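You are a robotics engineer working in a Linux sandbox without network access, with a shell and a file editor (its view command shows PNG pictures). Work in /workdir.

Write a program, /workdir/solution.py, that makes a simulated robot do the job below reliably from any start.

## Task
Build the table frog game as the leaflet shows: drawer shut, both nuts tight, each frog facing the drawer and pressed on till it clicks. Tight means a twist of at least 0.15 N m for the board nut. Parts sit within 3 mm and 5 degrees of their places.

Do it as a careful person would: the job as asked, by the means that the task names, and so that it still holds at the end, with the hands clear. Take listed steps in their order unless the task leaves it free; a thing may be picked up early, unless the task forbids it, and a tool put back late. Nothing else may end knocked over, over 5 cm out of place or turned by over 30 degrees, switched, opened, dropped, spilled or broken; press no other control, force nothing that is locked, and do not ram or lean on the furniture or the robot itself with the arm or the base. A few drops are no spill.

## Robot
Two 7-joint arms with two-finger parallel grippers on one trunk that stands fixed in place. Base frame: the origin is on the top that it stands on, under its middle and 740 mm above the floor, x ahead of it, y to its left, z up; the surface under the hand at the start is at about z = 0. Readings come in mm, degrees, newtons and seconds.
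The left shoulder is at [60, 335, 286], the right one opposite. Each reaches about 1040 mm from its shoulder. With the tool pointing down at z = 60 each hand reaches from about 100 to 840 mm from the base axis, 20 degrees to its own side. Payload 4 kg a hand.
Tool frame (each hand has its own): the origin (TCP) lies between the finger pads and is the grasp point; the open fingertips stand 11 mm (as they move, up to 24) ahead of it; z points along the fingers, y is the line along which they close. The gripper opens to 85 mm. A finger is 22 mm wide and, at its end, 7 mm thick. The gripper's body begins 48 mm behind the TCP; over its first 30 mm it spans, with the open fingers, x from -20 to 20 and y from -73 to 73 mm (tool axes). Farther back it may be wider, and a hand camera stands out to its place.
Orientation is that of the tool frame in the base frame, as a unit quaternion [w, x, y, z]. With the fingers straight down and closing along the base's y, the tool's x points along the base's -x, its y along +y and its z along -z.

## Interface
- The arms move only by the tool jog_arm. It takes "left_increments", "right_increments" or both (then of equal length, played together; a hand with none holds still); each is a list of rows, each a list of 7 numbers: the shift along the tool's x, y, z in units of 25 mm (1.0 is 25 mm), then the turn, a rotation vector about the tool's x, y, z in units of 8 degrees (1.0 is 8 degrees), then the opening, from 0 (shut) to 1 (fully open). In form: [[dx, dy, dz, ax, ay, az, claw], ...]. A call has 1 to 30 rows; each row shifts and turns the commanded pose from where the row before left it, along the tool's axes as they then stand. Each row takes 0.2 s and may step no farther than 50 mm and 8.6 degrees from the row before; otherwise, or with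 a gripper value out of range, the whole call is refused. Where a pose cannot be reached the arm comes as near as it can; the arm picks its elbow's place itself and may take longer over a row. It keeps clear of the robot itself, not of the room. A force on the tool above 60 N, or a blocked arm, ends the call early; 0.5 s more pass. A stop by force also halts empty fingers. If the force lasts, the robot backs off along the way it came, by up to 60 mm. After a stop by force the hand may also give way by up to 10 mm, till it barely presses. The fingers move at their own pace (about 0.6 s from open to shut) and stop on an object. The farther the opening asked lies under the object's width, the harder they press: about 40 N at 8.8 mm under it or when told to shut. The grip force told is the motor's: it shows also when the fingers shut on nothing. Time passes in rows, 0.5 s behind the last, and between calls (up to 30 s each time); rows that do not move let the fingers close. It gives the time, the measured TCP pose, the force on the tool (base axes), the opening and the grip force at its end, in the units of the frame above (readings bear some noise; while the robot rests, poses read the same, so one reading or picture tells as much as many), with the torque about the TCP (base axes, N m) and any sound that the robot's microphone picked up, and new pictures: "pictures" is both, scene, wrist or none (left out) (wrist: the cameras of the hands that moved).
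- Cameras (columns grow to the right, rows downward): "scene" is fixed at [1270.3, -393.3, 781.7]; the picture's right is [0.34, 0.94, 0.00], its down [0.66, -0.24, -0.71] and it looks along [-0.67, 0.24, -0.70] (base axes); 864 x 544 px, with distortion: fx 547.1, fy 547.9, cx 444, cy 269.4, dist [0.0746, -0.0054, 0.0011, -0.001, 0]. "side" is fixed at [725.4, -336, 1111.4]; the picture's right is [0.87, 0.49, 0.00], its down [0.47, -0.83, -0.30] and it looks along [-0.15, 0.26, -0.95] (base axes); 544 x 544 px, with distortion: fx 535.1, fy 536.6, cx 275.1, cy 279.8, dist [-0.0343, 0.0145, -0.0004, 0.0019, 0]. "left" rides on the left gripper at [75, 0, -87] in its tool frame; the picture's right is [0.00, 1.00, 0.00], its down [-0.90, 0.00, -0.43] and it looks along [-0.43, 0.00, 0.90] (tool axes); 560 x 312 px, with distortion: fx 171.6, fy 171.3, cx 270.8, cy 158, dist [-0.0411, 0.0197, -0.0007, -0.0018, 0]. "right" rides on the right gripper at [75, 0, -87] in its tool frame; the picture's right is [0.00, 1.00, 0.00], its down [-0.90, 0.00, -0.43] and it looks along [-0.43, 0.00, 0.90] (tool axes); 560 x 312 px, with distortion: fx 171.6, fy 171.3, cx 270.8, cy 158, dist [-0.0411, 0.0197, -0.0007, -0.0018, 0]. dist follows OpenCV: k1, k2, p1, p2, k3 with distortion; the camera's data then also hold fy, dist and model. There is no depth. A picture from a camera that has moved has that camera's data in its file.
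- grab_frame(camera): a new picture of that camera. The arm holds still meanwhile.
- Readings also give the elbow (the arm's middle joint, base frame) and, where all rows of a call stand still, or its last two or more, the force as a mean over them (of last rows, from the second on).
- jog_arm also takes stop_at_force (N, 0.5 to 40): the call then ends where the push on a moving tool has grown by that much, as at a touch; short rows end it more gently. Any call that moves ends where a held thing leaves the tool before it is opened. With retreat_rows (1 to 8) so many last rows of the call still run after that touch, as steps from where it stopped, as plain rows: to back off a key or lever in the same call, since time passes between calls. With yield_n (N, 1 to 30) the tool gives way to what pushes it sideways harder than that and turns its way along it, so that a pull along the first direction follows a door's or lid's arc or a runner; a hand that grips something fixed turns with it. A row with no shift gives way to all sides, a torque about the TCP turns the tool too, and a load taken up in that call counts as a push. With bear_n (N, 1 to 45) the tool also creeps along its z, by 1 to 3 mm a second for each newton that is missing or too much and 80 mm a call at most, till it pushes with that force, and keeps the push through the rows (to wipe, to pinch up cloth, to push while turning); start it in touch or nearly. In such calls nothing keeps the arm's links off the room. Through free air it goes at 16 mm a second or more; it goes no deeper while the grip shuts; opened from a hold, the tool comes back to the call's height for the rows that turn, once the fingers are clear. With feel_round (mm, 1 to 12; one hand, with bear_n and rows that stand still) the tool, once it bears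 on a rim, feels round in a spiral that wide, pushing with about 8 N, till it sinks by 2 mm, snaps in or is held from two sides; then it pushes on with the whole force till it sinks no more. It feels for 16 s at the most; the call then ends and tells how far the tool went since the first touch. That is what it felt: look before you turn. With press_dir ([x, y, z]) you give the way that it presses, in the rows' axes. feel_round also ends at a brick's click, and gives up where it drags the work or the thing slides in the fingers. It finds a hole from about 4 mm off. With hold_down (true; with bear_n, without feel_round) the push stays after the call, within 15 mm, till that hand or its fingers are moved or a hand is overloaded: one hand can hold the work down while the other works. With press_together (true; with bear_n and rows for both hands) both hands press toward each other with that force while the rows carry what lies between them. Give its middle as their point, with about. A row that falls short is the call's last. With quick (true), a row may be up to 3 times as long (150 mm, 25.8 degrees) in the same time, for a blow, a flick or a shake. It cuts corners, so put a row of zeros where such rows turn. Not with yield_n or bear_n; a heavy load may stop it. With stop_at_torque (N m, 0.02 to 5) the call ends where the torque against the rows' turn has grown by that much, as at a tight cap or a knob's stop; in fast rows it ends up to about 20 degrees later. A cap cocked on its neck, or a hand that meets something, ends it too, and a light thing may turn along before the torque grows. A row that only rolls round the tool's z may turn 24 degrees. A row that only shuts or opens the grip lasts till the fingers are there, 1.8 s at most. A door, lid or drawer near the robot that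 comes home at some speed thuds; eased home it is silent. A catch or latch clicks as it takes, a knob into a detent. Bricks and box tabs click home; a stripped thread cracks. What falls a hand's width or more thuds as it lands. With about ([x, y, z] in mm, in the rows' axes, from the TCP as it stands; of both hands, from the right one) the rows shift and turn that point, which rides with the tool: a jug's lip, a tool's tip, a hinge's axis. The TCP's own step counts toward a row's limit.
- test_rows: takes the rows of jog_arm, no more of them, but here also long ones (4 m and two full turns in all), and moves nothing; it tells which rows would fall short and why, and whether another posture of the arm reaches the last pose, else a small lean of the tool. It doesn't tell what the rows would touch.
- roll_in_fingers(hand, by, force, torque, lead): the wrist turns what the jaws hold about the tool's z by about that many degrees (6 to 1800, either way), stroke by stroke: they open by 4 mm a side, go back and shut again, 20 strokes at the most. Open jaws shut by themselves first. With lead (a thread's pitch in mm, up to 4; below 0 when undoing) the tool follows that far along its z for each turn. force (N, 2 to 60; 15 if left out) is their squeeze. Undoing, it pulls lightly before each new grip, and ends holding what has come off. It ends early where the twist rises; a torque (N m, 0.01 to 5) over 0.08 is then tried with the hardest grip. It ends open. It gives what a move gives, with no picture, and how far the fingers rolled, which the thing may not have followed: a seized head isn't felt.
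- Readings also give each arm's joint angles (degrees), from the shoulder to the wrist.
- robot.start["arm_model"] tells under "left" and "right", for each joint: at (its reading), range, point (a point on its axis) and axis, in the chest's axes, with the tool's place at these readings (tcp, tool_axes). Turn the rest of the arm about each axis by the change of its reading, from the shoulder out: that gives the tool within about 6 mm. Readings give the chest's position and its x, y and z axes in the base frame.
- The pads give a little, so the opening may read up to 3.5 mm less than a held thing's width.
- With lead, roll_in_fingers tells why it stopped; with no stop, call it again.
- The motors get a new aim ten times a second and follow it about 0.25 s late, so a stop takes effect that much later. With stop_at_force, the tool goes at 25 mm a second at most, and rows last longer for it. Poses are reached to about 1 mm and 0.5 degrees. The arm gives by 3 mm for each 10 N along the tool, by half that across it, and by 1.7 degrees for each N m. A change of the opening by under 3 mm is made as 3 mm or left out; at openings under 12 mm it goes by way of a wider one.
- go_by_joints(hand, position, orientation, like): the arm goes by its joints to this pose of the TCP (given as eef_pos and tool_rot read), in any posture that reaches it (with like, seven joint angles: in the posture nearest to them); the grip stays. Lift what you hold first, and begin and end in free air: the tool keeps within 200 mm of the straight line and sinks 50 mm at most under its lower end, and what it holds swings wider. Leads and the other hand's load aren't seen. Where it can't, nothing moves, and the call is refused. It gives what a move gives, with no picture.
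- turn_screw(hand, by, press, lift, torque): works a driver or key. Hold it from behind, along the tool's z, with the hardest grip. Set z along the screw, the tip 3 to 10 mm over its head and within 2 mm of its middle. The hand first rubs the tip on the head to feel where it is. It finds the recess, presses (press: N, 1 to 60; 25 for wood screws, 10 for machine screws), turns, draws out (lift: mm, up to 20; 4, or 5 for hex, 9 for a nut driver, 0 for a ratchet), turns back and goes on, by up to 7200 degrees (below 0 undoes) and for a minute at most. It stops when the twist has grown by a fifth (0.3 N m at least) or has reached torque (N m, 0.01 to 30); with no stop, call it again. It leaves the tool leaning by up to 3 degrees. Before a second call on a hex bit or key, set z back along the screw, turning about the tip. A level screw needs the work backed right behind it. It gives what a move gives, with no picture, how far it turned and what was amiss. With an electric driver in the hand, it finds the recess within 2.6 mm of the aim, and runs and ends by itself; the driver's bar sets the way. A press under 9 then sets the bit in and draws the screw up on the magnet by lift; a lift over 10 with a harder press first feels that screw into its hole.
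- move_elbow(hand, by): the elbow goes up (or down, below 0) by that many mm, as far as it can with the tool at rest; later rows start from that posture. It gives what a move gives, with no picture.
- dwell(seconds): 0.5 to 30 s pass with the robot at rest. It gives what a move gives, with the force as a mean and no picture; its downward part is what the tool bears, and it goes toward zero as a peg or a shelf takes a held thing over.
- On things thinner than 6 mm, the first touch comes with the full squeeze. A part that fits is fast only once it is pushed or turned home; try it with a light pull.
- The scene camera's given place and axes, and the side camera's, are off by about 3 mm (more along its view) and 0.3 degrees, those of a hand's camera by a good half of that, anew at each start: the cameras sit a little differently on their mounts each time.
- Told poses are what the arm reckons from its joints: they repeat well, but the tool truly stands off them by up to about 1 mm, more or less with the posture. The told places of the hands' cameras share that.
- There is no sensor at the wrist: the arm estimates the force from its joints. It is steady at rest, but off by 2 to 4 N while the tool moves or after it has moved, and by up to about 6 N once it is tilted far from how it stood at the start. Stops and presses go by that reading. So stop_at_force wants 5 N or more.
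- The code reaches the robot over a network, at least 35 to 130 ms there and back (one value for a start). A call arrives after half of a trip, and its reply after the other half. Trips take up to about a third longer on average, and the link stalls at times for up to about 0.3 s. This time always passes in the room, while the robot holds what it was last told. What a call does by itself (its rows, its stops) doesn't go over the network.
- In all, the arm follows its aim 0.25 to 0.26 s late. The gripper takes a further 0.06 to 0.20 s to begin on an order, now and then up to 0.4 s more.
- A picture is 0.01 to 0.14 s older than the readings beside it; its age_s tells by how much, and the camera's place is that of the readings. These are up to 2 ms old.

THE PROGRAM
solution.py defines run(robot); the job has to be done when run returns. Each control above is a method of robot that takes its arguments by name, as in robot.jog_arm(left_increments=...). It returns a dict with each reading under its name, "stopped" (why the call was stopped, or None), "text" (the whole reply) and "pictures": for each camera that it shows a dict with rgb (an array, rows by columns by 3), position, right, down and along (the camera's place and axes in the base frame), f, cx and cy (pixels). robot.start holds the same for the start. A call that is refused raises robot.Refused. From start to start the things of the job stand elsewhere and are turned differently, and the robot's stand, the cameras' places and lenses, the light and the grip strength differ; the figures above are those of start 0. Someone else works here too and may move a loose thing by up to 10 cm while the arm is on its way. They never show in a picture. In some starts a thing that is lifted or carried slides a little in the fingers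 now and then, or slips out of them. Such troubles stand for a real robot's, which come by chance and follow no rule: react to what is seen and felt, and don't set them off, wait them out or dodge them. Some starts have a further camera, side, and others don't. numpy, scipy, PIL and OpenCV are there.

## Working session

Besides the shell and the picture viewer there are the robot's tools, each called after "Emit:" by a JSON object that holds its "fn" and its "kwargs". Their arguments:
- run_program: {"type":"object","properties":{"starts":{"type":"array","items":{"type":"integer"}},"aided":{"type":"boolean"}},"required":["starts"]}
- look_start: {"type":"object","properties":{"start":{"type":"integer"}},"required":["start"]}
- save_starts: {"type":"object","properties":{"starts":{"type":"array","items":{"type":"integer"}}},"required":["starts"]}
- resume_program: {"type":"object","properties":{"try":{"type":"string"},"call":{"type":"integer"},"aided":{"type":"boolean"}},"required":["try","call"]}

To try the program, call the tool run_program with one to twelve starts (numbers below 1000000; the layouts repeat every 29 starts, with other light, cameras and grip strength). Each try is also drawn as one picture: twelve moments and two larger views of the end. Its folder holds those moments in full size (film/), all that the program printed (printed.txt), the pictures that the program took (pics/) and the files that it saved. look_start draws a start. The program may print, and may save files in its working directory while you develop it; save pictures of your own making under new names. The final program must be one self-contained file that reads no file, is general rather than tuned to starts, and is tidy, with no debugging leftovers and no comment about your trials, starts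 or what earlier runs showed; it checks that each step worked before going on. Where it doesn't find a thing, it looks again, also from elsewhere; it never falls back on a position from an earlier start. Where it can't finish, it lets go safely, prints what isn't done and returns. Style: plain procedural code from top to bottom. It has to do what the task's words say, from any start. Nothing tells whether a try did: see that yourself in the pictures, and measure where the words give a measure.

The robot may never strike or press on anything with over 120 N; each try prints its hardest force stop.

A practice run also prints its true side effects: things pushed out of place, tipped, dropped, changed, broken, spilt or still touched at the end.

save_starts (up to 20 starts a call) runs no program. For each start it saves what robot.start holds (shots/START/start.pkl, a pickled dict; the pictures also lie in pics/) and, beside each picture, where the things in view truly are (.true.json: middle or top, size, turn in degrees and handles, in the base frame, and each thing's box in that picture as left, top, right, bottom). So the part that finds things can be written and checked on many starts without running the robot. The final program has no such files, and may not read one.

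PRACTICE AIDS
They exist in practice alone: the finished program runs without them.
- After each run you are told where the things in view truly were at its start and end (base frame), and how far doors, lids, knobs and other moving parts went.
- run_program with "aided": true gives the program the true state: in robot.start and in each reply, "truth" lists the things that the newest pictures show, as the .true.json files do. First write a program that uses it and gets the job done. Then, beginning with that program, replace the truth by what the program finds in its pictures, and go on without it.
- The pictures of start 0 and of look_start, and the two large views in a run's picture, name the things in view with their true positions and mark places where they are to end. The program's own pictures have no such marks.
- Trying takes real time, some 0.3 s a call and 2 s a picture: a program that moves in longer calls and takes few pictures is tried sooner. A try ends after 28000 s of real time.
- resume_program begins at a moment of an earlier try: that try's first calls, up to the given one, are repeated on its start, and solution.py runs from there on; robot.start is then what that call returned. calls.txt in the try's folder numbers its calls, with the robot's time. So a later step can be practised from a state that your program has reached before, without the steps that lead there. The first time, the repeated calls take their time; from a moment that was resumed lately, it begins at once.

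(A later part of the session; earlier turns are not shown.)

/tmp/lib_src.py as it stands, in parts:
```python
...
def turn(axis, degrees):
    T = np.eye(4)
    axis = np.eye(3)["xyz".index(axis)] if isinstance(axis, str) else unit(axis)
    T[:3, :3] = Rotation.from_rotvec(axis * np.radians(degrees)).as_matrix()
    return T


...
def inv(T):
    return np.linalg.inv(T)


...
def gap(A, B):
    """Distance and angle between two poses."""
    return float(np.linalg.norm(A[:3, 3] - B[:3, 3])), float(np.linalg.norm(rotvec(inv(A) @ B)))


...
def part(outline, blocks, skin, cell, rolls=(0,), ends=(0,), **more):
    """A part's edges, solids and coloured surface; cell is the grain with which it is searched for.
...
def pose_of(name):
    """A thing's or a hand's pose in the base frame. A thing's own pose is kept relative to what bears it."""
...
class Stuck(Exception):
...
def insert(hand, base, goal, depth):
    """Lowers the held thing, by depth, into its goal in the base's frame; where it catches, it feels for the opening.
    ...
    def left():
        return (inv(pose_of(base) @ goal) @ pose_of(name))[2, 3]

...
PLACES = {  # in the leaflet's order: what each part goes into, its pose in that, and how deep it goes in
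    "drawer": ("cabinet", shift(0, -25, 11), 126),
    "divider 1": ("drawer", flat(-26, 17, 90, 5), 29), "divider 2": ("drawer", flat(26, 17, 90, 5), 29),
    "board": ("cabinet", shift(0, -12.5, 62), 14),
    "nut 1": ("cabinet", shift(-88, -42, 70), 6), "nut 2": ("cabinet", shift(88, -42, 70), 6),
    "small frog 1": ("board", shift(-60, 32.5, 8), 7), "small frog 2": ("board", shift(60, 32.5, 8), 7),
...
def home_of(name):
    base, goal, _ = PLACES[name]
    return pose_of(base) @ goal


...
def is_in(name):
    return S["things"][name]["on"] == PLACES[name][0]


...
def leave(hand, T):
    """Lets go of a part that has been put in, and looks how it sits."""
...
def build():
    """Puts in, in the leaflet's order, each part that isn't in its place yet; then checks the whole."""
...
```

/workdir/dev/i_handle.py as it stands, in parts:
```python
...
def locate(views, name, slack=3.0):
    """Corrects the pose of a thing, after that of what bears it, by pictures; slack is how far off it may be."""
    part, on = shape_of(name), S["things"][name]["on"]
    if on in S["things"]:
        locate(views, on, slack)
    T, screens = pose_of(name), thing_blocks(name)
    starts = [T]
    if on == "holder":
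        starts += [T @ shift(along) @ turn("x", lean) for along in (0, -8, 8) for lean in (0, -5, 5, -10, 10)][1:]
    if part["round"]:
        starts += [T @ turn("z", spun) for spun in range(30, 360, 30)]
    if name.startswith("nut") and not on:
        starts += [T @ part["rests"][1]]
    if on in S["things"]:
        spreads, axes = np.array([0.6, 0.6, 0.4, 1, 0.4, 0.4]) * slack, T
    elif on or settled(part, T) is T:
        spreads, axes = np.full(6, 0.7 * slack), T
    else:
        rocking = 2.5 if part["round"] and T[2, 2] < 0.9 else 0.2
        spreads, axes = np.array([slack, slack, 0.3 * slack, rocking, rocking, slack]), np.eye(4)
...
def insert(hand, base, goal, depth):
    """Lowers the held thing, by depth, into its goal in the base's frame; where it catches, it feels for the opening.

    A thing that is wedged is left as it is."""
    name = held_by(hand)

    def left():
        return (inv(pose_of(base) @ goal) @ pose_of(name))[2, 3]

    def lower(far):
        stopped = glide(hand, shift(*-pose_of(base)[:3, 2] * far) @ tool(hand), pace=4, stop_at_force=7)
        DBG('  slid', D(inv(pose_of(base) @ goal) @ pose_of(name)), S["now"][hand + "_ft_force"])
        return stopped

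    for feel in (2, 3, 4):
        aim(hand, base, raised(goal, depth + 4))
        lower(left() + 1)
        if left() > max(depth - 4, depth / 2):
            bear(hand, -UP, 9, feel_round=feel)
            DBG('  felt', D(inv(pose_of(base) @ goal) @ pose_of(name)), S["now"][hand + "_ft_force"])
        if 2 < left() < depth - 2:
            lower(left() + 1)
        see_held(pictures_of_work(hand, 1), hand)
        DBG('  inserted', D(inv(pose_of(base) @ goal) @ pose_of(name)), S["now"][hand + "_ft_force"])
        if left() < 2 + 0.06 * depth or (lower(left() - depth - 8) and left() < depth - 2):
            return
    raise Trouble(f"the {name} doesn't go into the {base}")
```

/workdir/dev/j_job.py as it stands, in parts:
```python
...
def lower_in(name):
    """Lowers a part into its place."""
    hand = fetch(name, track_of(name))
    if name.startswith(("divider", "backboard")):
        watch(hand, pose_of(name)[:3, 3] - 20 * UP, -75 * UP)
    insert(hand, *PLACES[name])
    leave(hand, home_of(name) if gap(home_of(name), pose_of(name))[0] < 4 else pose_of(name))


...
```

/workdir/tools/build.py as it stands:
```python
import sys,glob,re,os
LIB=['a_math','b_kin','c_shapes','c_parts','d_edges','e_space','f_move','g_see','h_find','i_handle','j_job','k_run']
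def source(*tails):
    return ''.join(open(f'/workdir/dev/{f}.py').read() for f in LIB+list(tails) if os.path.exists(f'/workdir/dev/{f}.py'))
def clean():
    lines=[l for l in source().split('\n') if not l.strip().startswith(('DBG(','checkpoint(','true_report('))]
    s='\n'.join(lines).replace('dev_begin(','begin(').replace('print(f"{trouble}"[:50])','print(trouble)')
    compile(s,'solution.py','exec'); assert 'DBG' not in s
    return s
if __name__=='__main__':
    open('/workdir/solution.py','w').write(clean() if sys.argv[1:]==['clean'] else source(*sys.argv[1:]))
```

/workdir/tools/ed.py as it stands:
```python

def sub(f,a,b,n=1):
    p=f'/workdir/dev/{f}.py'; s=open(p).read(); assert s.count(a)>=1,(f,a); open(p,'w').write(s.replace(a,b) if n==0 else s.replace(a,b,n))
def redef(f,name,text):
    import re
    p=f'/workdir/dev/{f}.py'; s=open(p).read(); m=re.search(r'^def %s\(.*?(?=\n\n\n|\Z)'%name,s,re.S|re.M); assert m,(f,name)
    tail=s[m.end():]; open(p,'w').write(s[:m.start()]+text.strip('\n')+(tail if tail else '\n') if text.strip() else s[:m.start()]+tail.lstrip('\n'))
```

```bash
cd /workdir && cat dev/g_see.py dev/h_find.py
```

```text
# ---------------------------------------------------------------- looking

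MOUNT = np.array([[0, -0.9023, -0.4311, 75], [1, 0, 0, 0], [0, -0.4311, 0.9023, -87], [0, 0, 0, 1]])


def make_view(camera, picture):
    """A picture with its camera's pose and lens, and the parts of the robot that hide things in it."""
    pose = shift(*picture["position"])
    pose[:3, :3] = Rotation.from_matrix(np.column_stack([picture["right"], picture["down"], picture["along"]])).as_matrix()
    view = {"camera": camera, "rgb": picture["rgb"], "soft": cv2.GaussianBlur(np.float32(picture["rgb"]), (0, 0), 0.6),
            "K": np.array([[picture["f"], 0, picture["cx"]], [0, picture.get("fy", picture["f"]), picture["cy"]], [0, 0, 1]]),
            "dist": np.array(picture.get("dist", np.zeros(5)), float), "pose": pose,
            "screens": POST + [column(hand) for hand in HANDS]}
    if camera in HANDS:
        view["tool"] = pose @ inv(MOUNT)
        view["pose"] = pose @ S["mount"][camera]
        view["screens"] += placed(view["tool"], hand_blocks(opening_of(camera))[:11])
        S["bias"][camera] = view["tool"][:3, 3] - S["now"][camera + "_eef_pos"]
    view["screens"] += [b for hand in HANDS if hand != camera for b in arm_blocks(hand, joints(hand))]
    return view


def look(camera):
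    return make_view(camera, S["robot"].grab_frame(camera=camera)["pictures"][camera])


def aimed(point, distance, yaw, lean=0.0):
    """The tool pose, turned by yaw and leaning toward its camera, from which that looks at a point so far off."""
    R = turn("z", yaw) @ DOWN @ turn("y", lean)
    return shift(*point) @ R @ shift(*-distance * MOUNT[:3, 2] - MOUNT[:3, 3])


def begin(robot):
    """Sets up what the program knows before it has looked at anything."""
    chest = np.array(robot.start["chest position"])
    S.update(robot=robot, now=robot.start, things={}, failures={}, lost=set(), fast=set(), clicks=0, bother=25)
    S.update(watcher=None, ground=TABLE, arm={}, parked={}, bias={}, mount={}, claw={})
    for hand in HANDS:
        S["arm"][hand] = read_arm(robot.start["arm_model"][hand], chest)
        S["bias"][hand], S["mount"][hand], S["claw"][hand] = np.zeros(3), np.eye(4), 85.0
        S["parked"][hand] = arm_blocks(hand, postures_for(hand, [[parking_spot(hand)]], [TABLE])[0][0])[:2]


def overview(aside=0):
    """Pictures of the whole table from both hands, turned by aside degrees, and from the fixed cameras."""
    views = []
    for hand, side in zip(HANDS, (1, -1)):
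        park(other(hand))
        for x, y, distance, yaw, lean in ((780, 60, 500, -15, 40), (450, 130, 450, 0, 25), (90, 170, 450, 20, 0)):
            poses = [aimed((x, y * side, 0), distance + more, 180 + (yaw + aside) * side, lean) for more in (0, 40, 80)]
            with suppress(NoWay):
                if go_to(hand, poses):
                    views.append(look(hand))
    park("right")
    return views + [look(camera) for camera in S["robot"].start["pictures"] if camera not in HANDS]


def views_round(point, count, distance, hand=None):
    """Pictures of a point from several sides, taken by this hand or else by a free one that can get there."""
    rings = ((0, 10, 0), (0, -10, 0), (70, 10, 20), (70, -10, 20), (40, 40, 70), (90, 65, 90))  # farther by, lean, cost
    poses = np.array([aimed(point, distance + more, yaw, lean) for more, lean, _ in rings for yaw in range(0, 360, 30)])
    screens = POST + [b for b in thing_blocks(*HANDS) if b[0][2, 3] > 60]
    blind = np.array([hidden(eye, point + np.array([[0, 0, 10.0]]), screens, 20)[0] for eye in (poses @ MOUNT)[:, :3, 3]])
    cost = 60 * blind + np.repeat([extra for _, _, extra in rings], 12)
    hand = hand or min(HANDS, key=lambda h: np.sort(reach(h, poses)[1] + cost)[:8].clip(0, 250).sum() + 2000 * bool(held_by(h)))
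    park(other(hand))
    if not held_by(hand) and S["claw"][hand] < 85 and clearance(tool(hand), hand_blocks(85), thing_blocks())[0] > 3:
        set_claw(hand, 85)
    Q, effort = reach(hand, poses)
    cost, views = cost + effort, []
    while len(views) < count and np.isfinite(cost.min()):
        i = np.argmin(cost + 0.1 * np.abs(Q - joints(hand)).max(1))
        with suppress(NoWay):
            if route(hand, Q[i]) is not None:
                travel(hand, Q[i])
                views.append(look(hand))
                cost += 120 * np.exp(-np.array([gap(poses[i], T)[1] / 70 for T in poses]) ** 2)
        cost[i] = np.inf
    return views


# ---------------------------------------------------------------- finding things by their colours

MIDDLE = np.array([450.0, 0.0, 0.0])  # of what the arms can reach
AWAY = shift(0, 0, -5000)  # the pose of a thing that has not been found


def colours_in(view):
    """Each pixel's colour, judged against the table's grey."""
    if "colours" not in view:
        table = np.mgrid[0:900:12, -350:350:12, 0:1].reshape(3, -1).T.astype(float)
        table = table[in_picture(view, *project(view, table))]
        table = table[~hidden(view["pose"][:3, 3], table, view["screens"] + thing_blocks(), 5)]
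        seen = sample(view["soft"], project(view, table)[0]) if len(table) > 50 else view["soft"].reshape(-1, 3)
        plain = (np.ptp(seen, axis=1) < 0.38 * seen.max(1)) & (seen.max(1) > 30)
        grey = np.median(seen[plain], 0) if plain.any() else 128
        hue, saturation, value = cv2.split(cv2.cvtColor(np.float32(view["soft"] / grey), cv2.COLOR_RGB2HSV))
        by_hue = np.array([RED, BROWN, WOOD, BRASS, UNKNOWN, GREEN, UNKNOWN, BLUE, UNKNOWN, RED])
        colours = by_hue[np.digitize(hue, [9.5, 21.5, 31, 60, 95, 180, 195, 265, 335])]
        plain = saturation < np.where(colours >= GREEN, 0.17, 0.24)
        colours[plain] = np.where(value > 1.3, WHITE, GREY)[plain]
        colours[value < np.where(plain, 0.3, 0.14)] = UNKNOWN
        view["colours"] = colours
    return view["colours"]


def colours_at(view, points, screens, only=np.arange(9) > 0):
    """The colours seen toward these points; unknown where something known stands before them."""
    pixels, depth = project(view, points)
    inside = in_picture(view, pixels, depth)
    colours = np.zeros(len(points), int)
    colours[inside] = colours_in(view)[tuple(np.round(pixels[inside]).astype(int).T[::-1])]
    ask = np.flatnonzero(only[colours])
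    colours[ask[hidden(view["pose"][:3, 3], points[ask], view["screens"] + screens, 3)]] = UNKNOWN
    return colours, inside


def level_grid(centre, cell, count):
    """A square of count by count points round the centre, at its height."""
    steps = (np.arange(count) - count // 2) * cell
    return np.stack(np.meshgrid(steps, steps, [0], indexing="ij"), -1).reshape(-1, 3) + centre


def likely_spots(views, skin, main, cell, centre, radius, screens, count):
    """The centre, and where within the radius round it the pictures agree in showing the main colour amid grey."""
    cell = max(1.5 * cell, radius / 130)
    size = 2 * int(radius / cell) + 1
    grid = level_grid([*centre[:2], np.median(skin[skin[:, 3] == main, 2])], cell, size)
    colours, inside = map(np.array, zip(*(colours_at(view, grid, screens, EVIDENCE[main] > 0.5) for view in views)))
    votes, grey = ((seen.sum(0) / (inside.sum(0) + 0.3 * len(views))).reshape(size, size) ** 2
                   for seen in (EVIDENCE[main][colours] > 0.5, colours == GREY))
    width = skin[:, :2].std(0).mean() / cell
    votes = ndimage.gaussian_filter(votes, width) - ndimage.gaussian_filter(votes, 2.5 * width)
    votes *= 0.02 + ndimage.gaussian_filter(grey, 2.5 * width)
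    peaks = np.flatnonzero((votes == ndimage.maximum_filter(votes, int(3 * width) + 2)) & (votes > 1e-4))
    spots, middle = list(grid[peaks[np.argsort(-votes.ravel()[peaks])[:count]]]), grid[len(grid) // 2]
    return spots + [middle] * all(np.linalg.norm(spot - middle) > 3 * cell for spot in spots)


def best_views(views, spot, cell, screens):
    """The few views that show the spot largest, most from above and least hidden."""
    near = level_grid(spot, 4 * cell, 5)
    worth = [np.mean(colours_at(view, near, screens)[0] != UNKNOWN) ** 2 * view["K"][0, 0] ** 0.7
             * (view["pose"][2, 3] - spot[2]) / np.sum((view["pose"][:3, 3] - spot) ** 2) for view in views]
    return [views[i] for i in np.argsort(worth)[::-1][:3] if worth[i] >= 0.4 * max(worth)]


def match(view, skin, cell, spot, yaws, screens):
    """How well the view shows the skin, for each turn and each shift on a grid round the spot: 1 at best."""
    size = 64
    eye = view["pose"][:3, 3] - spot
    seen = colours_at(view, level_grid(spot, cell, size), screens)[0].reshape(size, size)
    scale = eye[2] / np.maximum(eye[2] - (skin[:, 2] - spot[2]), 20)
    turned = np.exp(1j * np.radians(yaws))[:, None] * (skin[:, 0] + 1j * skin[:, 1])
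    cast = (complex(*eye[:2]) * (1 - scale) + turned * scale) / cell
    rows, columns = (np.clip(np.round(c).astype(int) + size // 2, 0, size - 1) for c in (cast.real, cast.imag))
    drawn = np.zeros((len(yaws), size, size), np.uint8)
    drawn[np.arange(len(yaws))[:, None], rows, columns] = skin[:, 3]
    own = np.unique(drawn)[1:]
    around = ndimage.maximum_filter(drawn > 0, (1, 5, 5)) & (drawn == 0)
    pairs = [(drawn == c, EVIDENCE[c][seen]) for c in own] + [(around, -0.5 * (seen > GREY) - 0.5 * (EVIDENCE[own].max(0)[seen] > 0.5))]
    total = sum(np.conj(fft.rfft2(np.float32(a))) * fft.rfft2(np.float32(b)) for a, b in pairs)
    return fft.fftshift(fft.irfft2(total), (1, 2))[:, 20:45, 20:45] / (drawn > 0).sum((1, 2))[:, None, None]


def shape_of(name):
    """The model of a thing together with all that it bears."""
    parts = [(inv(pose_of(name)) @ pose_of(n), kind_of(n)) for n in S["things"] if rides(n, name)]
    return {**kind_of(name), "blocks": blocks_on(name), "skin": np.concatenate([moved_skin(T, p["skin"]) for T, p in parts]),
            "outline": np.concatenate([moved_outline(T, p["outline"]) for T, p in parts])}


def on_table(part, T):
    """The nearest pose in which the part rests on the table."""
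    rest = max(part["rests"], key=lambda rest: rest[2, :3] @ T[2, :3])
    frame = T @ inv(rest)
    return flat(*frame[:2, 3], yaw_of(frame)) @ rest


def settled(part, T):
    """The pose in which the part rests on the table if T is near one, else T itself."""
    far, angle = gap(T @ shift(*part["middle"]), on_table(part, T) @ shift(*part["middle"]))
    return on_table(part, T) if far < 4 and angle < (5 if part["cell"] > 3 else 14) else T


def refine(views, part, T, spreads, screens, reaches=(8, 5, 3, 2, 1.5), axes=np.eye(4)):
    """Fits a pose by shifts and turns along these axes; returns it and the share of the outline that is found."""
    middle = shift(*apply(T, part["middle"]) - axes[:3, 3]) @ axes
    rest = inv(middle) @ T
    x, share = fit_outline([(view, part, lambda x: middle @ nudge(x) @ rest, screens) for view in views], spreads, reaches)
    return middle @ nudge(x) @ rest, share


def refine_on_table(views, part, T, screens, reaches=(8, 5, 3, 2, 1.5)):
    T = on_table(part, T)
    rocking = 0.15 if T[2, 2] > 0.9 else 2.5
    return refine(views, part, T, [6, 6, 0.6, rocking, rocking, 6 if part["symmetry"] > 10 else 0.01], screens, reaches)


def best_fit(fit, T, step, enough, swivel=6):
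    """Starts a fit from T, then from a step to each side of it, as it may have caught on a neighbouring edge."""
    best = fit(T)
    for aside in np.concatenate([np.diag([step, step, swivel]), -np.diag([step, step, swivel])]):
        if best[1] < enough:
            best = max(best, fit(T @ flat(*aside)), key=lambda result: result[1])
    return best


def search(name, views, centre, radius, count):
    """For the likeliest spots round the centre: how well the thing fits there, and in which pose; the best first."""
    part, screens = shape_of(name), thing_blocks(name)
    cell, skin, yaws = part["cell"], part["skin"], np.arange(0, part["symmetry"], 10.0)
    middle = skin[skin[:, 3] == part["colour"], :3].mean(0)
    rests = [shift(*-apply(rest, middle) * [1, 1, 0]) @ rest for rest in part["rests"]]
    results = []
    for spot in likely_spots(views, moved_skin(rests[-1], skin), part["colour"], cell, centre, radius, screens, count) if views else []:
        best, matches, fits = best_views(views, spot, cell, screens), [], []
        for rest in rests:
            lying = moved_skin(rest, skin)
            scores = np.mean([match(view, lying[np.argsort(lying[:, 2])], cell, spot, yaws, screens) for view in best], 0)
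            tops = scores.max((1, 2))
            for i in np.flatnonzero((tops >= np.roll(tops, 1)) & (tops >= np.roll(tops, -1))):
                offset = (np.array(np.unravel_index(scores[i].argmax(), scores[i].shape)) - 12) * cell
                matches.append((float(tops[i]), flat(*spot[:2] + offset, yaws[i]) @ rest))
        matches.sort(key=lambda m: -m[0])
        for score, T in matches[:5]:
            if score > max(0.05, matches[0][0] - 0.2):
                T, share = refine_on_table(best, part, T, screens, (5, 3, 2, 1.5))
                fits.append((0.5 * score + share, T, score))
        for _, T, score in sorted(fits, key=lambda f: -f[0])[:1]:
            T, share = best_fit(lambda T: refine_on_table(best, part, T, screens), T, cell, 0.75 if cell > 3 else 0)
            results.append((0.5 * score + share, T, share))
    return sorted(results, key=lambda f: -f[0])


def novelty(view, name, points):
    """Toward each point: how much the colour seen speaks for a thing, and how far the sight is free (1: to the point).

    A colour that the known thing behind it would show as well counts for nothing."""
    eye, others = view["pose"][:3, 3], [n for n in S["things"] if not rides(n, name)]
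    free = np.array([sight(eye, eye + 3 * (points - eye), blocks, 0.5)
                     for blocks in [view["screens"]] + [placed(pose_of(n), kind_of(n)["blocks"]) for n in others]])
    palettes = np.array([np.ones(9)] + [kind_of(n)["palette"] for n in others])
    seen = colours_at(view, points, [], np.zeros(9, bool))[0]
    explained = (free.min(0) < 1) & (palettes[free.argmin(0), seen] >= 0.4)
    return np.where(kind_of(name)["palette"][seen] == 1, ~explained, -0.7) * (seen != UNKNOWN), 3 * free.min(0)


def cover(sheets, skin, cell, spot, turns, middles):
    """For each pose of the skin about the spot: the worth of all that it covers in the sheets, and that per cell."""
    points = np.float32(skin @ turns.as_matrix().transpose(0, 2, 1) + middles[:, None])
    gain, area = -0.5 * np.sum(points[..., 2] < -1 - spot[2], 1), 1
    for axes, distance, worth, free in sheets:
        local = points @ np.float32(axes)
        depth = 1 + local[..., 2] / distance
        index = np.clip(local[..., :2] / (cell * depth[..., None]) + 32.5, 0, 63).astype(int) @ [64, 1]
        covered = np.zeros((len(points), 64 * 64 + 1), np.float32)
        np.put_along_axis(covered, np.where(depth < free[index] + 0.01, index, -1), 1, 1)
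        gain, area = gain + covered[:, :-1] @ worth, area + covered[:, :-1].sum(1)
    return gain, gain / area


def climb(name, views, spot):
    """Poses near the spot that have climbed, by random steps, to cover a thing's colours in all views; the best first."""
    part, sheets = kind_of(name), []
    skin = RANDOM.permutation(part["skin"][:, :3])[:1200] - part["middle"]
    span = np.linalg.norm(skin, axis=1).max()
    for view in views:
        eye = view["pose"][:3, 3]
        frame = rod(eye, 2 * spot - eye, 0)[0]
        sheets.append((frame[:3, :3], np.linalg.norm(eye - spot), *novelty(view, name, apply(frame, level_grid((0, 0, 0), span / 15, 64)))))
    turns, middles = Rotation.from_quat(RANDOM.normal(size=(600, 4))), RANDOM.normal(0, span / 6, (600, 3))
    gains = np.full(600, -np.inf)
    for step in np.geomspace(0.35, 0.04, 100):
        spin, slide = RANDOM.normal(0, step, (2, len(gains), 3)) * RANDOM.random((2, len(gains), 1))
        tried = Rotation.from_rotvec(spin) * turns, middles + slide * span / 2
        gain = cover(sheets, skin, span / 15, spot, *tried)[0]
        better, gains = (gain > gains)[:, None], np.maximum(gain, gains)
        keep = np.argsort(-gains)[:max(60, int(0.95 * len(gains)))]
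        turns = Rotation.from_quat(np.where(better, tried[0].as_quat(), turns.as_quat())[keep])
        middles, gains = np.where(better, tried[1], middles)[keep], gains[keep]
    return [(score, nudge([*middle, *vector]) @ shift(*-part["middle"])) for score, middle, vector
            in zip(cover(sheets, skin, span / 15, spot, turns, middles)[1], middles + spot, turns.as_rotvec(degrees=True))]


def search_aloft(name, views, centre, radius):
    """Like search, for a thing that may lie at any height and slant, as on top of others."""
    if len(views) < 2:
        return []
    part, screens = shape_of(name), thing_blocks(name)
    span = np.linalg.norm(part["skin"][:, :3] - part["middle"], axis=1).max()
    grids = np.array([level_grid([*centre[:2], z], radius / 32, 64) for z in np.arange(3, 140, radius / 32)])
    votes = np.array([sum(worth * (free > 1) for worth, free in (novelty(view, name, grid) for view in views)) for grid in grids])
    votes = ndimage.gaussian_filter(np.maximum(votes - 1, 0).reshape(-1, 64, 64), 8 * span / radius, mode="constant").ravel()
    spots, results, least = grids.reshape(-1, 3), [], 0.2 * votes.max()

    def fit(score, T):
        T, share = refine(views, part, T, [4, 4, 4, 6, 6, 6], screens, (5, 3, 2, 1.5))
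        under = min(clearance(T, part["blocks"], screens)[0], apply(T, part["skin"][:, :3])[:, 2].min())
        borne = -4 - 2 * part["cell"] < under < 6
        return (0.5 * score + share + 0.08 * (part["cell"] > 5 and T[2, 2] > 0.9)) * borne, T, share, score

    while votes.max() > least and len(results) < 3:
        spot, starts = spots[votes.argmax()], []
        votes[np.linalg.norm(spots - spot, axis=1) < 1.5 * span] = 0
        for score, T in climb(name, views, spot):
            if len(starts) < 12 and all(far > span / 8 or angle > 15 for far, angle in (
                    gap(T @ flip, start) for _, start in starts for flip in part["flips"])):
                starts.append((score, T))
        fits = sorted((fit(*start) for start in starts), key=lambda f: -f[0])
        changes = [turn("z", spun) for spun in range(30, 360, 30)] if part["round"] else [
            shift(*part["middle"]) @ turn(axis, 180) @ shift(*-part["middle"]) for axis in "xyz"]
        fits += [fit(score, T @ change) for _, T, _, score in fits[:2] for change in changes]
        for _ in range(16):
            _, T, _, score = max(fits, key=lambda f: f[0])
            fits.append(fit(score, T @ shift(*part["middle"]) @ nudge(RANDOM.normal(0, 2.5, 6)) @ shift(*-part["middle"])))
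        merit, T, share, _ = max(fits, key=lambda f: f[0])
        results.append((merit, max((T @ flip for flip in part["flips"]), key=lambda T: T[2, 2]), share))
    return sorted(results, key=lambda f: -f[0])


def facing(views, name, T):
    """The backboard has the same shape in four poses: takes the one that its paint shows, if it shows another."""
    part, screens = kind_of(name), thing_blocks(name)

    def shown(T):
        scores = [0]
        for view in views:
            side = unit(apply(inv(T), view["pose"][:3, 3]) - part["middle"])[1]
            face = part["skin"][part["skin"][:, 1] * np.sign(side) > 3]
            seen = colours_at(view, apply(T, face[:, :3]), screens)[0]
            scores.append(EVIDENCE[face[:, 3].astype(int), seen].mean() * (abs(side) > 0.3))
        return sum(scores)

    return max((T @ flip for flip in part["flips"]), key=lambda U: shown(U) + 0.1 * np.allclose(U, T)) if name == "backboard" else T


def sure(name):
    """The merit from which a thing counts as found: less if it bears others, which hide its colours."""
    return 0.7 if any(thing["on"] == name for thing in S["things"].values()) else 0.82


def find_in(views, name, centre, radius):
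    """Looks for a thing in these pictures and, once the hands may go low, makes sure of it from close by."""
    part = kind_of(name)
    put(name, AWAY)
    for merit, T, share in search(name, views, centre, radius, 6)[:4]:
        DBG('  far', name, '%.2f %.2f' % (merit, share), P(T))
        if S["ground"] is TABLE:
            middle, distance = apply(T, part["middle"]), 180 + 10 * part["cell"]
            close = [view for view in views if np.linalg.norm(apply(view["pose"], (0, 0, distance)) - middle) < 80]
            if len(close) < 2:
                put(name, T)
                close = views_round(middle, 2, distance)
                views += close
                put(name, AWAY)
            merit, T, share = (search(name, close, middle, 110, 3) + [(0, T, 0)])[0]
            DBG('  near', name, '%.2f %.2f' % (merit, share), P(T))
            if 0.55 < merit < sure(name) and "table" in S:
                merit, T, share = (search_aloft(name, close, middle, 50 + 12 * part["cell"]) + [(0, T, 0)])[0]
                merit -= 0.1
                DBG('  aloft', name, '%.2f %.2f' % (merit, share), P(T))
        if merit > (sure(name) if S["ground"] is TABLE else 0.58):
            put(name, facing(views, name, T))
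            return True
    return False


def find_near(name, centre):
    """Looks closely for a thing round this spot, on the table and on top of other things."""
    def best(views, centre, radius):
        found = [(merit + 0.08, T, share) for merit, T, share in search(name, views, centre, radius, 3)]
        found = sorted(found + search_aloft(name, views, centre, radius), key=lambda f: -f[0])
        DBG('  best', name, [('%.2f %.2f' % (m, s), P(T)) for m, T, s in found[:3]], ERR(name, found[0][1]) if found else '')
        return found

    part = kind_of(name)
    put(name, AWAY)
    wide = views_round(np.array([*centre[:2], 40]), 3, 290)
    for merit, T, _ in best(wide, centre, 170)[:2]:
        if merit > 0.55:
            middle = apply(T, part["middle"])
            put(name, T)
            close = views_round(middle, 3, 160 + 14 * part["cell"])
            put(name, AWAY)
            for merit, T, _ in best(close, middle, 50 + 12 * part["cell"])[:1]:
                if merit > sure(name) + 0.1:
                    put(name, facing(wide + close, name, T))
                    return True
    return False


def find_leaflet(views):
    """Puts the leaflet where its print is seen best, and tells whether its outline lies there too."""
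    part, size = KINDS["leaflet"], 128
    cell, skin = part["cell"], part["skin"]
    seen = {z: np.array([colours_at(view, level_grid(MIDDLE + z * UP, cell, size), [])[0] for view in views]) for z in set(skin[:, 2])}
    layers = [(EVIDENCE[int(c)][seen[z]].sum(0) / (np.sum(seen[z] > 0, 0) + 1.5)).reshape(size, size) for z, c in skin[:, 2:]]
    yaws = np.arange(0, 360, 4)
    steps = [np.round(apply(turn("z", yaw), skin[:, :3])[:, :2] / cell).astype(int) for yaw in yaws]
    scores = np.array([sum(np.roll(layer, -step, (0, 1)) for layer, step in zip(layers, row)) for row in steps])
    i, *place = np.unravel_index(scores.argmax(), scores.shape)
    T, share = refine_on_table(views, part, flat(*MIDDLE[:2] + (np.array(place) - size // 2) * cell, yaws[i]), [], (12, 8, 5, 3, 2))
    DBG('  leaflet %.1f %.2f' % (scores.max(), share), P(T))
    put("leaflet", T)
    return share > 0.3


def find(name, views):
    """Looks for a thing all over the table: in these pictures first, then in new ones from elsewhere."""
    for aside in (0, 50, -50, 100):
        if aside or not views:
            views[:] = overview(aside)
        if find_leaflet(views) if name == "leaflet" else find_in(views, name, MIDDLE, 750):
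            return
    raise Stuck(f"the {name} isn't to be seen")


def find_again(name):
    """Looks for a thing that isn't where it was: round its last place, on the things that could bear it, then everywhere."""
    last = apply(pose_of(name), kind_of(name)["middle"])
    spots = ([last] if is_found(name) else []) + [pose_of(bearer)[:3, 3] for bearer in ("cabinet", "holder") if bearer != name]
    if not find_near(name, spots[0]):
        if not find_in(overview(), name, MIDDLE, 750) and not any(find_near(name, spot) for spot in spots):
            find(name, [])


def calibrate(hand):
    """Finds how a hand's camera sits on its mount, from pictures of the cabinet from four sides."""
    def fit(T):
        shots = [(view, KINDS["cabinet"], lambda x, eye=view["pose"]: eye @ nudge(x[:6]) @ inv(eye) @ T @ flat(*x[6:]),
                  thing_blocks("cabinet")) for view in views]
        x, share = fit_outline(shots, [2, 2, 3, 0.25, 0.25, 0.25, 8, 8, 3], (10, 6, 4, 3, 2, 1.5))
        return (inv(nudge(x[:6])), T @ flat(*x[6:])), share

    for _ in range(3):
        views = views_round(apply(pose_of("cabinet"), (0, 0, 50)), 4, 230, hand)
        (mount, T), share = best_fit(fit, pose_of("cabinet"), 8, 0.8)
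        DBG('  mount', hand, D(mount), P(T), '%.2f' % share)
        if share > 0.65:
            S["mount"][hand] = mount
            put("cabinet", T)
            return
        for _, T, _ in search("cabinet", views[-1:], pose_of("cabinet")[:3, 3], 200, 1):
            put("cabinet", T)
    raise Trouble("the cabinet isn't to be seen clearly")


def known_table():
    """The outline round all things and the arms' feet: the table is sure to reach that far."""
    points = [apply(pose_of(name), kind_of(name)["skin"][:, :3]) for name in S["things"]]
    points += [ring(*column(hand)[0][:3, 3], 50)[:, :3] for hand in HANDS]
    return cv2.convexHull(np.float32(np.concatenate(points)[:, :2]))


def survey():
    """Finds every thing on the table, and how the cameras sit on the hands."""
    for name in ("leaflet", "cabinet", "holder", "drawer", "board", "wheel", "big frog", "small frog 1", "small frog 2", "nut 1", "nut 2"):
        S["things"][name] = {"kind": name.rstrip(" 12"), "on": None, "pose": AWAY}
    names = list(S["things"])
    for name, y in (("divider 1", -50), ("divider 2", 0), ("backboard", 50)):
        S["things"][name] = {"kind": name.rstrip(" 12"), "on": "holder", "pose": shift(0, y, 10)}
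    for hand in HANDS:
        glide(hand, raised(tool(hand), max(0, 340 - tool(hand)[2, 3])), pace=40)
    S["ground"], views = UNSEEN, []
    for name in names[:5]:
        find(name, views)
    S["ground"] = TABLE
    for hand in HANDS[::-1]:
        calibrate(hand)
    for name in names[5:]:
        find(name, views)
    S["table"] = known_table()
    return True
```

```bash
cd /workdir && sed -n 205,270p dev/i_handle.py; grep -n "def find_lost" -A40 dev/*.py | head -60
```

```text
def inspect(name):
    """Corrects the pose of a thing by pictures from two sides; tells whether one of them at least shows it there."""
    views = views_round(apply(pose_of(name), kind_of(name)["middle"]), 2, 200 if kind_of(name)["cell"] > 3 else 160)
    for some in [views, views] + [[view] for view in views]:
        lost = set(S["lost"])
        try:
            locate(some, name)
            return True
        except Trouble:
            S["lost"] = lost
    return False


def see_held(views, hand):
    """Corrects, by pictures, how a thing sits in the fingers: it may have slid down or swung between the pads."""
    name = held_by(hand)
    part, grip = kind_of(name), S["things"][name]["grip"]["pose"]
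    seat = S["things"][name]["pose"] @ grip
    seat = seat if part["round"] else nudge([seat[0, 3], 0, seat[2, 3], 0, rotvec(seat)[1], 0])
    axes = tool(hand) @ shift(0, 0, fingertip(opening_of(hand)) - 8)
    axes = axes @ turn("y", np.degrees(np.arctan2(-axes[2, 0], -axes[2, 2])))
    spreads = [len(views), 0.5, 4, 0.5 if part["round"] else 1.5, 4, 0.01 if part["symmetry"] <= 10 else 8 if part["round"] else 1.5]
    part = {**part, "middle": apply(inv(pose_of(name)), axes[:3, 3])}
    by_axle = name == "wheel" and abs(grip[0, 1]) > 0.9
    starts = [raised(tool(hand) @ start @ inv(grip), -down) @ spun(spin)
              for start in (seat, np.eye(4)) for down in (0, 5, 10) for spin in SPINS[:None if by_axle else 1]]
    swung = [axes @ shift(0, 0, down) @ turn("y", swing) @ inv(axes) @ starts[0]
             for swing in (-8, 8, -16, 16, -26, 26) for down in (-6, 4)]
    fit = lambda start: refine(views, part, start, spreads, thing_blocks(name), axes=axes)
    fits = [fit(start) for start in starts]
    fits += [fit(start) for start in swung if max(share for _, share in fits) < 0.62]
    T, share = fits[np.argmax([share + 0.03 * (i == 0) - 0.08 * (i >= len(starts)) for i, (_, share) in enumerate(fits)])]
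    T = T @ spun(-rotvec(inv(pose_of(name)) @ T)[0] * by_axle)
    DBG('  held', name, '%.2f' % share, D(inv(tool(hand)) @ T @ grip), len(views), ERR(name, T))
    if share > 0.45:
        put(name, T, hand)


def find_lost():
    """Looks again for each thing that wasn't where it was thought to be; one that was dropped may lie anyhow."""
    for name, thing in S["things"].items():
        if name in S["lost"] and thing["on"] not in HANDS:
            if thing.pop("dropped", False) or not is_found(name) or not inspect(name):
                find_again(name)
                note_place(name)
        S["lost"].discard(name)


# ---------------------------------------------------------------- taking and putting

def let_go(hand):
    """Opens the fingers and draws the hand back; what it held stays on the table unless it is told otherwise."""
    name = held_by(hand)
    put(name, pose_of(name))
    set_claw(hand, S["things"][name]["grip"]["gape"])
    glide(hand, backed(tool(hand), 70), pace=15)


def come_near(option, name=None):
    """Brings a hand, with its fingers set, to where it begins its way to a grip."""
    if not name or held_by(other(option["hand"])) != name:
        park(other(option["hand"]))
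    set_claw(option["hand"], option["gape"])
    travel(option["hand"], option["take"])


dev/i_handle.py:243:def find_lost():
dev/i_handle.py-244-    """Looks again for each thing that wasn't where it was thought to be; one that was dropped may lie anyhow."""
dev/i_handle.py-245-    for name, thing in S["things"].items():
dev/i_handle.py-246-        if name in S["lost"] and thing["on"] not in HANDS:
dev/i_handle.py-247-            if thing.pop("dropped", False) or not is_found(name) or not inspect(name):
dev/i_handle.py-248-                find_again(name)
dev/i_handle.py-249-                note_place(name)
dev/i_handle.py-250-        S["lost"].discard(name)
dev/i_handle.py-251-
dev/i_handle.py-252-
dev/i_handle.py-253-# ---------------------------------------------------------------- taking and putting
dev/i_handle.py-254-
dev/i_handle.py-255-def let_go(hand):
dev/i_handle.py-256-    """Opens the fingers and draws the hand back; what it held stays on the table unless it is told otherwise."""
dev/i_handle.py-257-    name = held_by(hand)
dev/i_handle.py-258-    put(name, pose_of(name))
dev/i_handle.py-259-    set_claw(hand, S["things"][name]["grip"]["gape"])
dev/i_handle.py-260-    glide(hand, backed(tool(hand), 70), pace=15)
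dev/i_handle.py-261-
dev/i_handle.py-262-
dev/i_handle.py-263-def come_near(option, name=None):
dev/i_handle.py-264-    """Brings a hand, with its fingers set, to where it begins its way to a grip."""
dev/i_handle.py-265-    if not name or held_by(other(option["hand"])) != name:
dev/i_handle.py-266-        park(other(option["hand"]))
dev/i_handle.py-267-    set_claw(option["hand"], option["gape"])
dev/i_handle.py-268-    travel(option["hand"], option["take"])
dev/i_handle.py-269-
dev/i_handle.py-270-
dev/i_handle.py-271-def pick(name, option):
dev/i_handle.py-272-    """Takes a thing with this hand and grip, and lifts it."""
dev/i_handle.py-273-    hand = option["hand"]
dev/i_handle.py-274-    blame(option, 15)
dev/i_handle.py-275-    DBG('pick', name, option["key"], '%.0f' % option["cost"], P(pose_of(name)), P(pose_of(name) @ option["pose"]))
dev/i_handle.py-276-    planned = pose_of(name) @ option["pose"]
dev/i_handle.py-277-    come_near(option, name)
dev/i_handle.py-278-    locate([look(hand)], name)
dev/i_handle.py-279-    if max(gap(planned, pose_of(name) @ option["pose"])) > 10:
dev/i_handle.py-280-        raise Trouble(f"the {name} lies otherwise than it seemed")
dev/i_handle.py-281-    grasp = pose_of(name) @ option["pose"] @ option["slant"]
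dev/i_handle.py-282-    glide(hand, backed(grasp, 60), backed(grasp, 30), pace=12)
dev/i_handle.py-283-    glide(hand, grasp, pace=5, stop_at_force=10)
```

```bash
cd /workdir && mkdir -p bak/dev_030 && cp dev/*.py bak/dev_030/ && python3 - <<'E'
exec(open('tools/ed.py').read())
sub('i_handle','if left() < 2 + 0.06 * depth or (','if left() < max(2.3, depth / 3) or (')
sub('j_job','leave(hand, home_of(name) if gap(home_of(name), pose_of(name))[0] < 4 else pose_of(name))',
 'leave(hand, home_of(name) if (inv(home_of(name)) @ pose_of(name))[2, 3] < 4 else pose_of(name))')
sub('i_handle','''    if part["round"]:
        starts += [T @ turn("z", spun) for spun in range(30, 360, 30)]
    if name.startswith("nut") and not on:''','''    if name in PLACES and is_in(name) and gap(T, home_of(name))[0] > 2:
        starts += [home_of(name)]
    if part["round"]:
        starts += [T @ turn("z", spun) for spun in range(30, 360, 30)]
    if name.startswith("nut") and not on:''')
E
python3 - <<'E'
import sys; sys.path.insert(0,'/workdir/tools')
import build, collections
s=build.clean().split('\n')
print(len(s), collections.Counter(min(len(l)//10*10,160) for l in s if len(l)>100))
import ast
t=ast.parse('\n'.join(s))
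defs=[n.name for n in t.body if isinstance(n,(ast.FunctionDef,ast.ClassDef))]+[x.id for n in t.body if isinstance(n,ast.Assign) for x in ast.walk(n.targets[0]) if isinstance(x,ast.Name)]
used=collections.Counter(n.id for n in ast.walk(t) if isinstance(n,ast.Name) and isinstance(n.ctx,ast.Load))
print('unused',[d for d in defs if not used[d]])
print('nodoc',[n.name for n in t.body if isinstance(n,ast.FunctionDef) and not ast.get_docstring(n)])
for f in t.body:
    if isinstance(f,ast.FunctionDef):
        st={n.id for n in ast.walk(f) if isinstance(n,ast.Name) and isinstance(n.ctx,ast.Store)}|{a.arg for a in ast.walk(f) if isinstance(a,ast.arg)}
        ld={n.id for n in ast.walk(f) if isinstance(n,ast.Name) and isinstance(n.ctx,ast.Load)}
        if st-ld-{'_'}: print(f.name,'unused locals',st-ld-{'_'})
        sh=st&set(defs)
        if sh: print(f.name,'shadows',sh)
E
python3 -c "import black" ; python3 -c "import yapf"; python3 -c "import autopep8"
```

```text
2386 Counter({110: 128, 100: 109, 120: 65, 130: 28, 140: 5, 150: 4})
unused ['wrap', 'run']
nodoc ['unit', 'shift', 'turn', 'flat', 'inv', 'apply', 'yaw_of', 'wrap', 'rotvec', 'blend', 'raised', 'backed', 'spin', 'zyz', 'rod', 'placed', 'loop', 'uprights', 'cage', 'moved_outline', 'painted', 'moved_skin', 'egg', 'turned', 'cabinet_model', 'drawer_model', 'board_model', 'holder_model', 'in_picture', 'sample', 'behind_eggs', 'tool', 'joints', 'opening_of', 'other', 'kind_of', 'is_found', 'put', 'rides', 'held_by', 'solids_of', 'thing_blocks', 'column', 'arm_blocks', 'parking_spot', 'set_claw', 'move_joints', 'look', 'refine_on_table', 'blame', 'has_failed', 'downward', 'table_poses', 'finals', 'empty_hands', 'home_of', 'is_in', 'is_done', 'run']
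postures shadows {'tool', 'reach'}
ring shadows {'facing'}
finger_blocks shadows {'swing'}
nut_model shadows {'facing'}
frog_model shadows {'facing'}
sight shadows {'leave'}
rim shadows {'egg'}
visible_outline shadows {'facing', 'egg', 'part'}
find_edges shadows {'pick', 'reach'}
fit_outline shadows {'reach', 'part'}
match shadows {'turned'}
on_table shadows {'part'}
settled shadows {'part'}
refine shadows {'part'}
refine_on_table shadows {'part'}
search shadows {'part'}
climb shadows {'part', 'spin'}
search_aloft shadows {'part', 'spun'}
facing shadows {'part'}
find_in unused locals {'share'}
find_in shadows {'part'}
find_near shadows {'part'}
find_leaflet shadows {'part'}
arms_apart shadows {'postures'}
plan_raising shadows {'postures', 'facing'}
fit_wheel shadows {'spin'}
locate shadows {'part', 'spun'}
see_held shadows {'spin', 'part', 'swing'}
plan_drag shadows {'part'}
drag shadows {'part'}
plumb shadows {'part'}
note_place shadows {'part'}Traceback (most recent call last):
  File "<string>", line 1, in <module>
    import black
ModuleNotFoundError: No module named 'black'
Traceback (most recent call last):
  File "<string>", line 1, in <module>
    import yapf
ModuleNotFoundError: No module named 'yapf'
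Traceback (most recent call last):
  File "<string>", line 1, in <module>
    import autopep8
ModuleNotFoundError: No module named 'autopep8'
```

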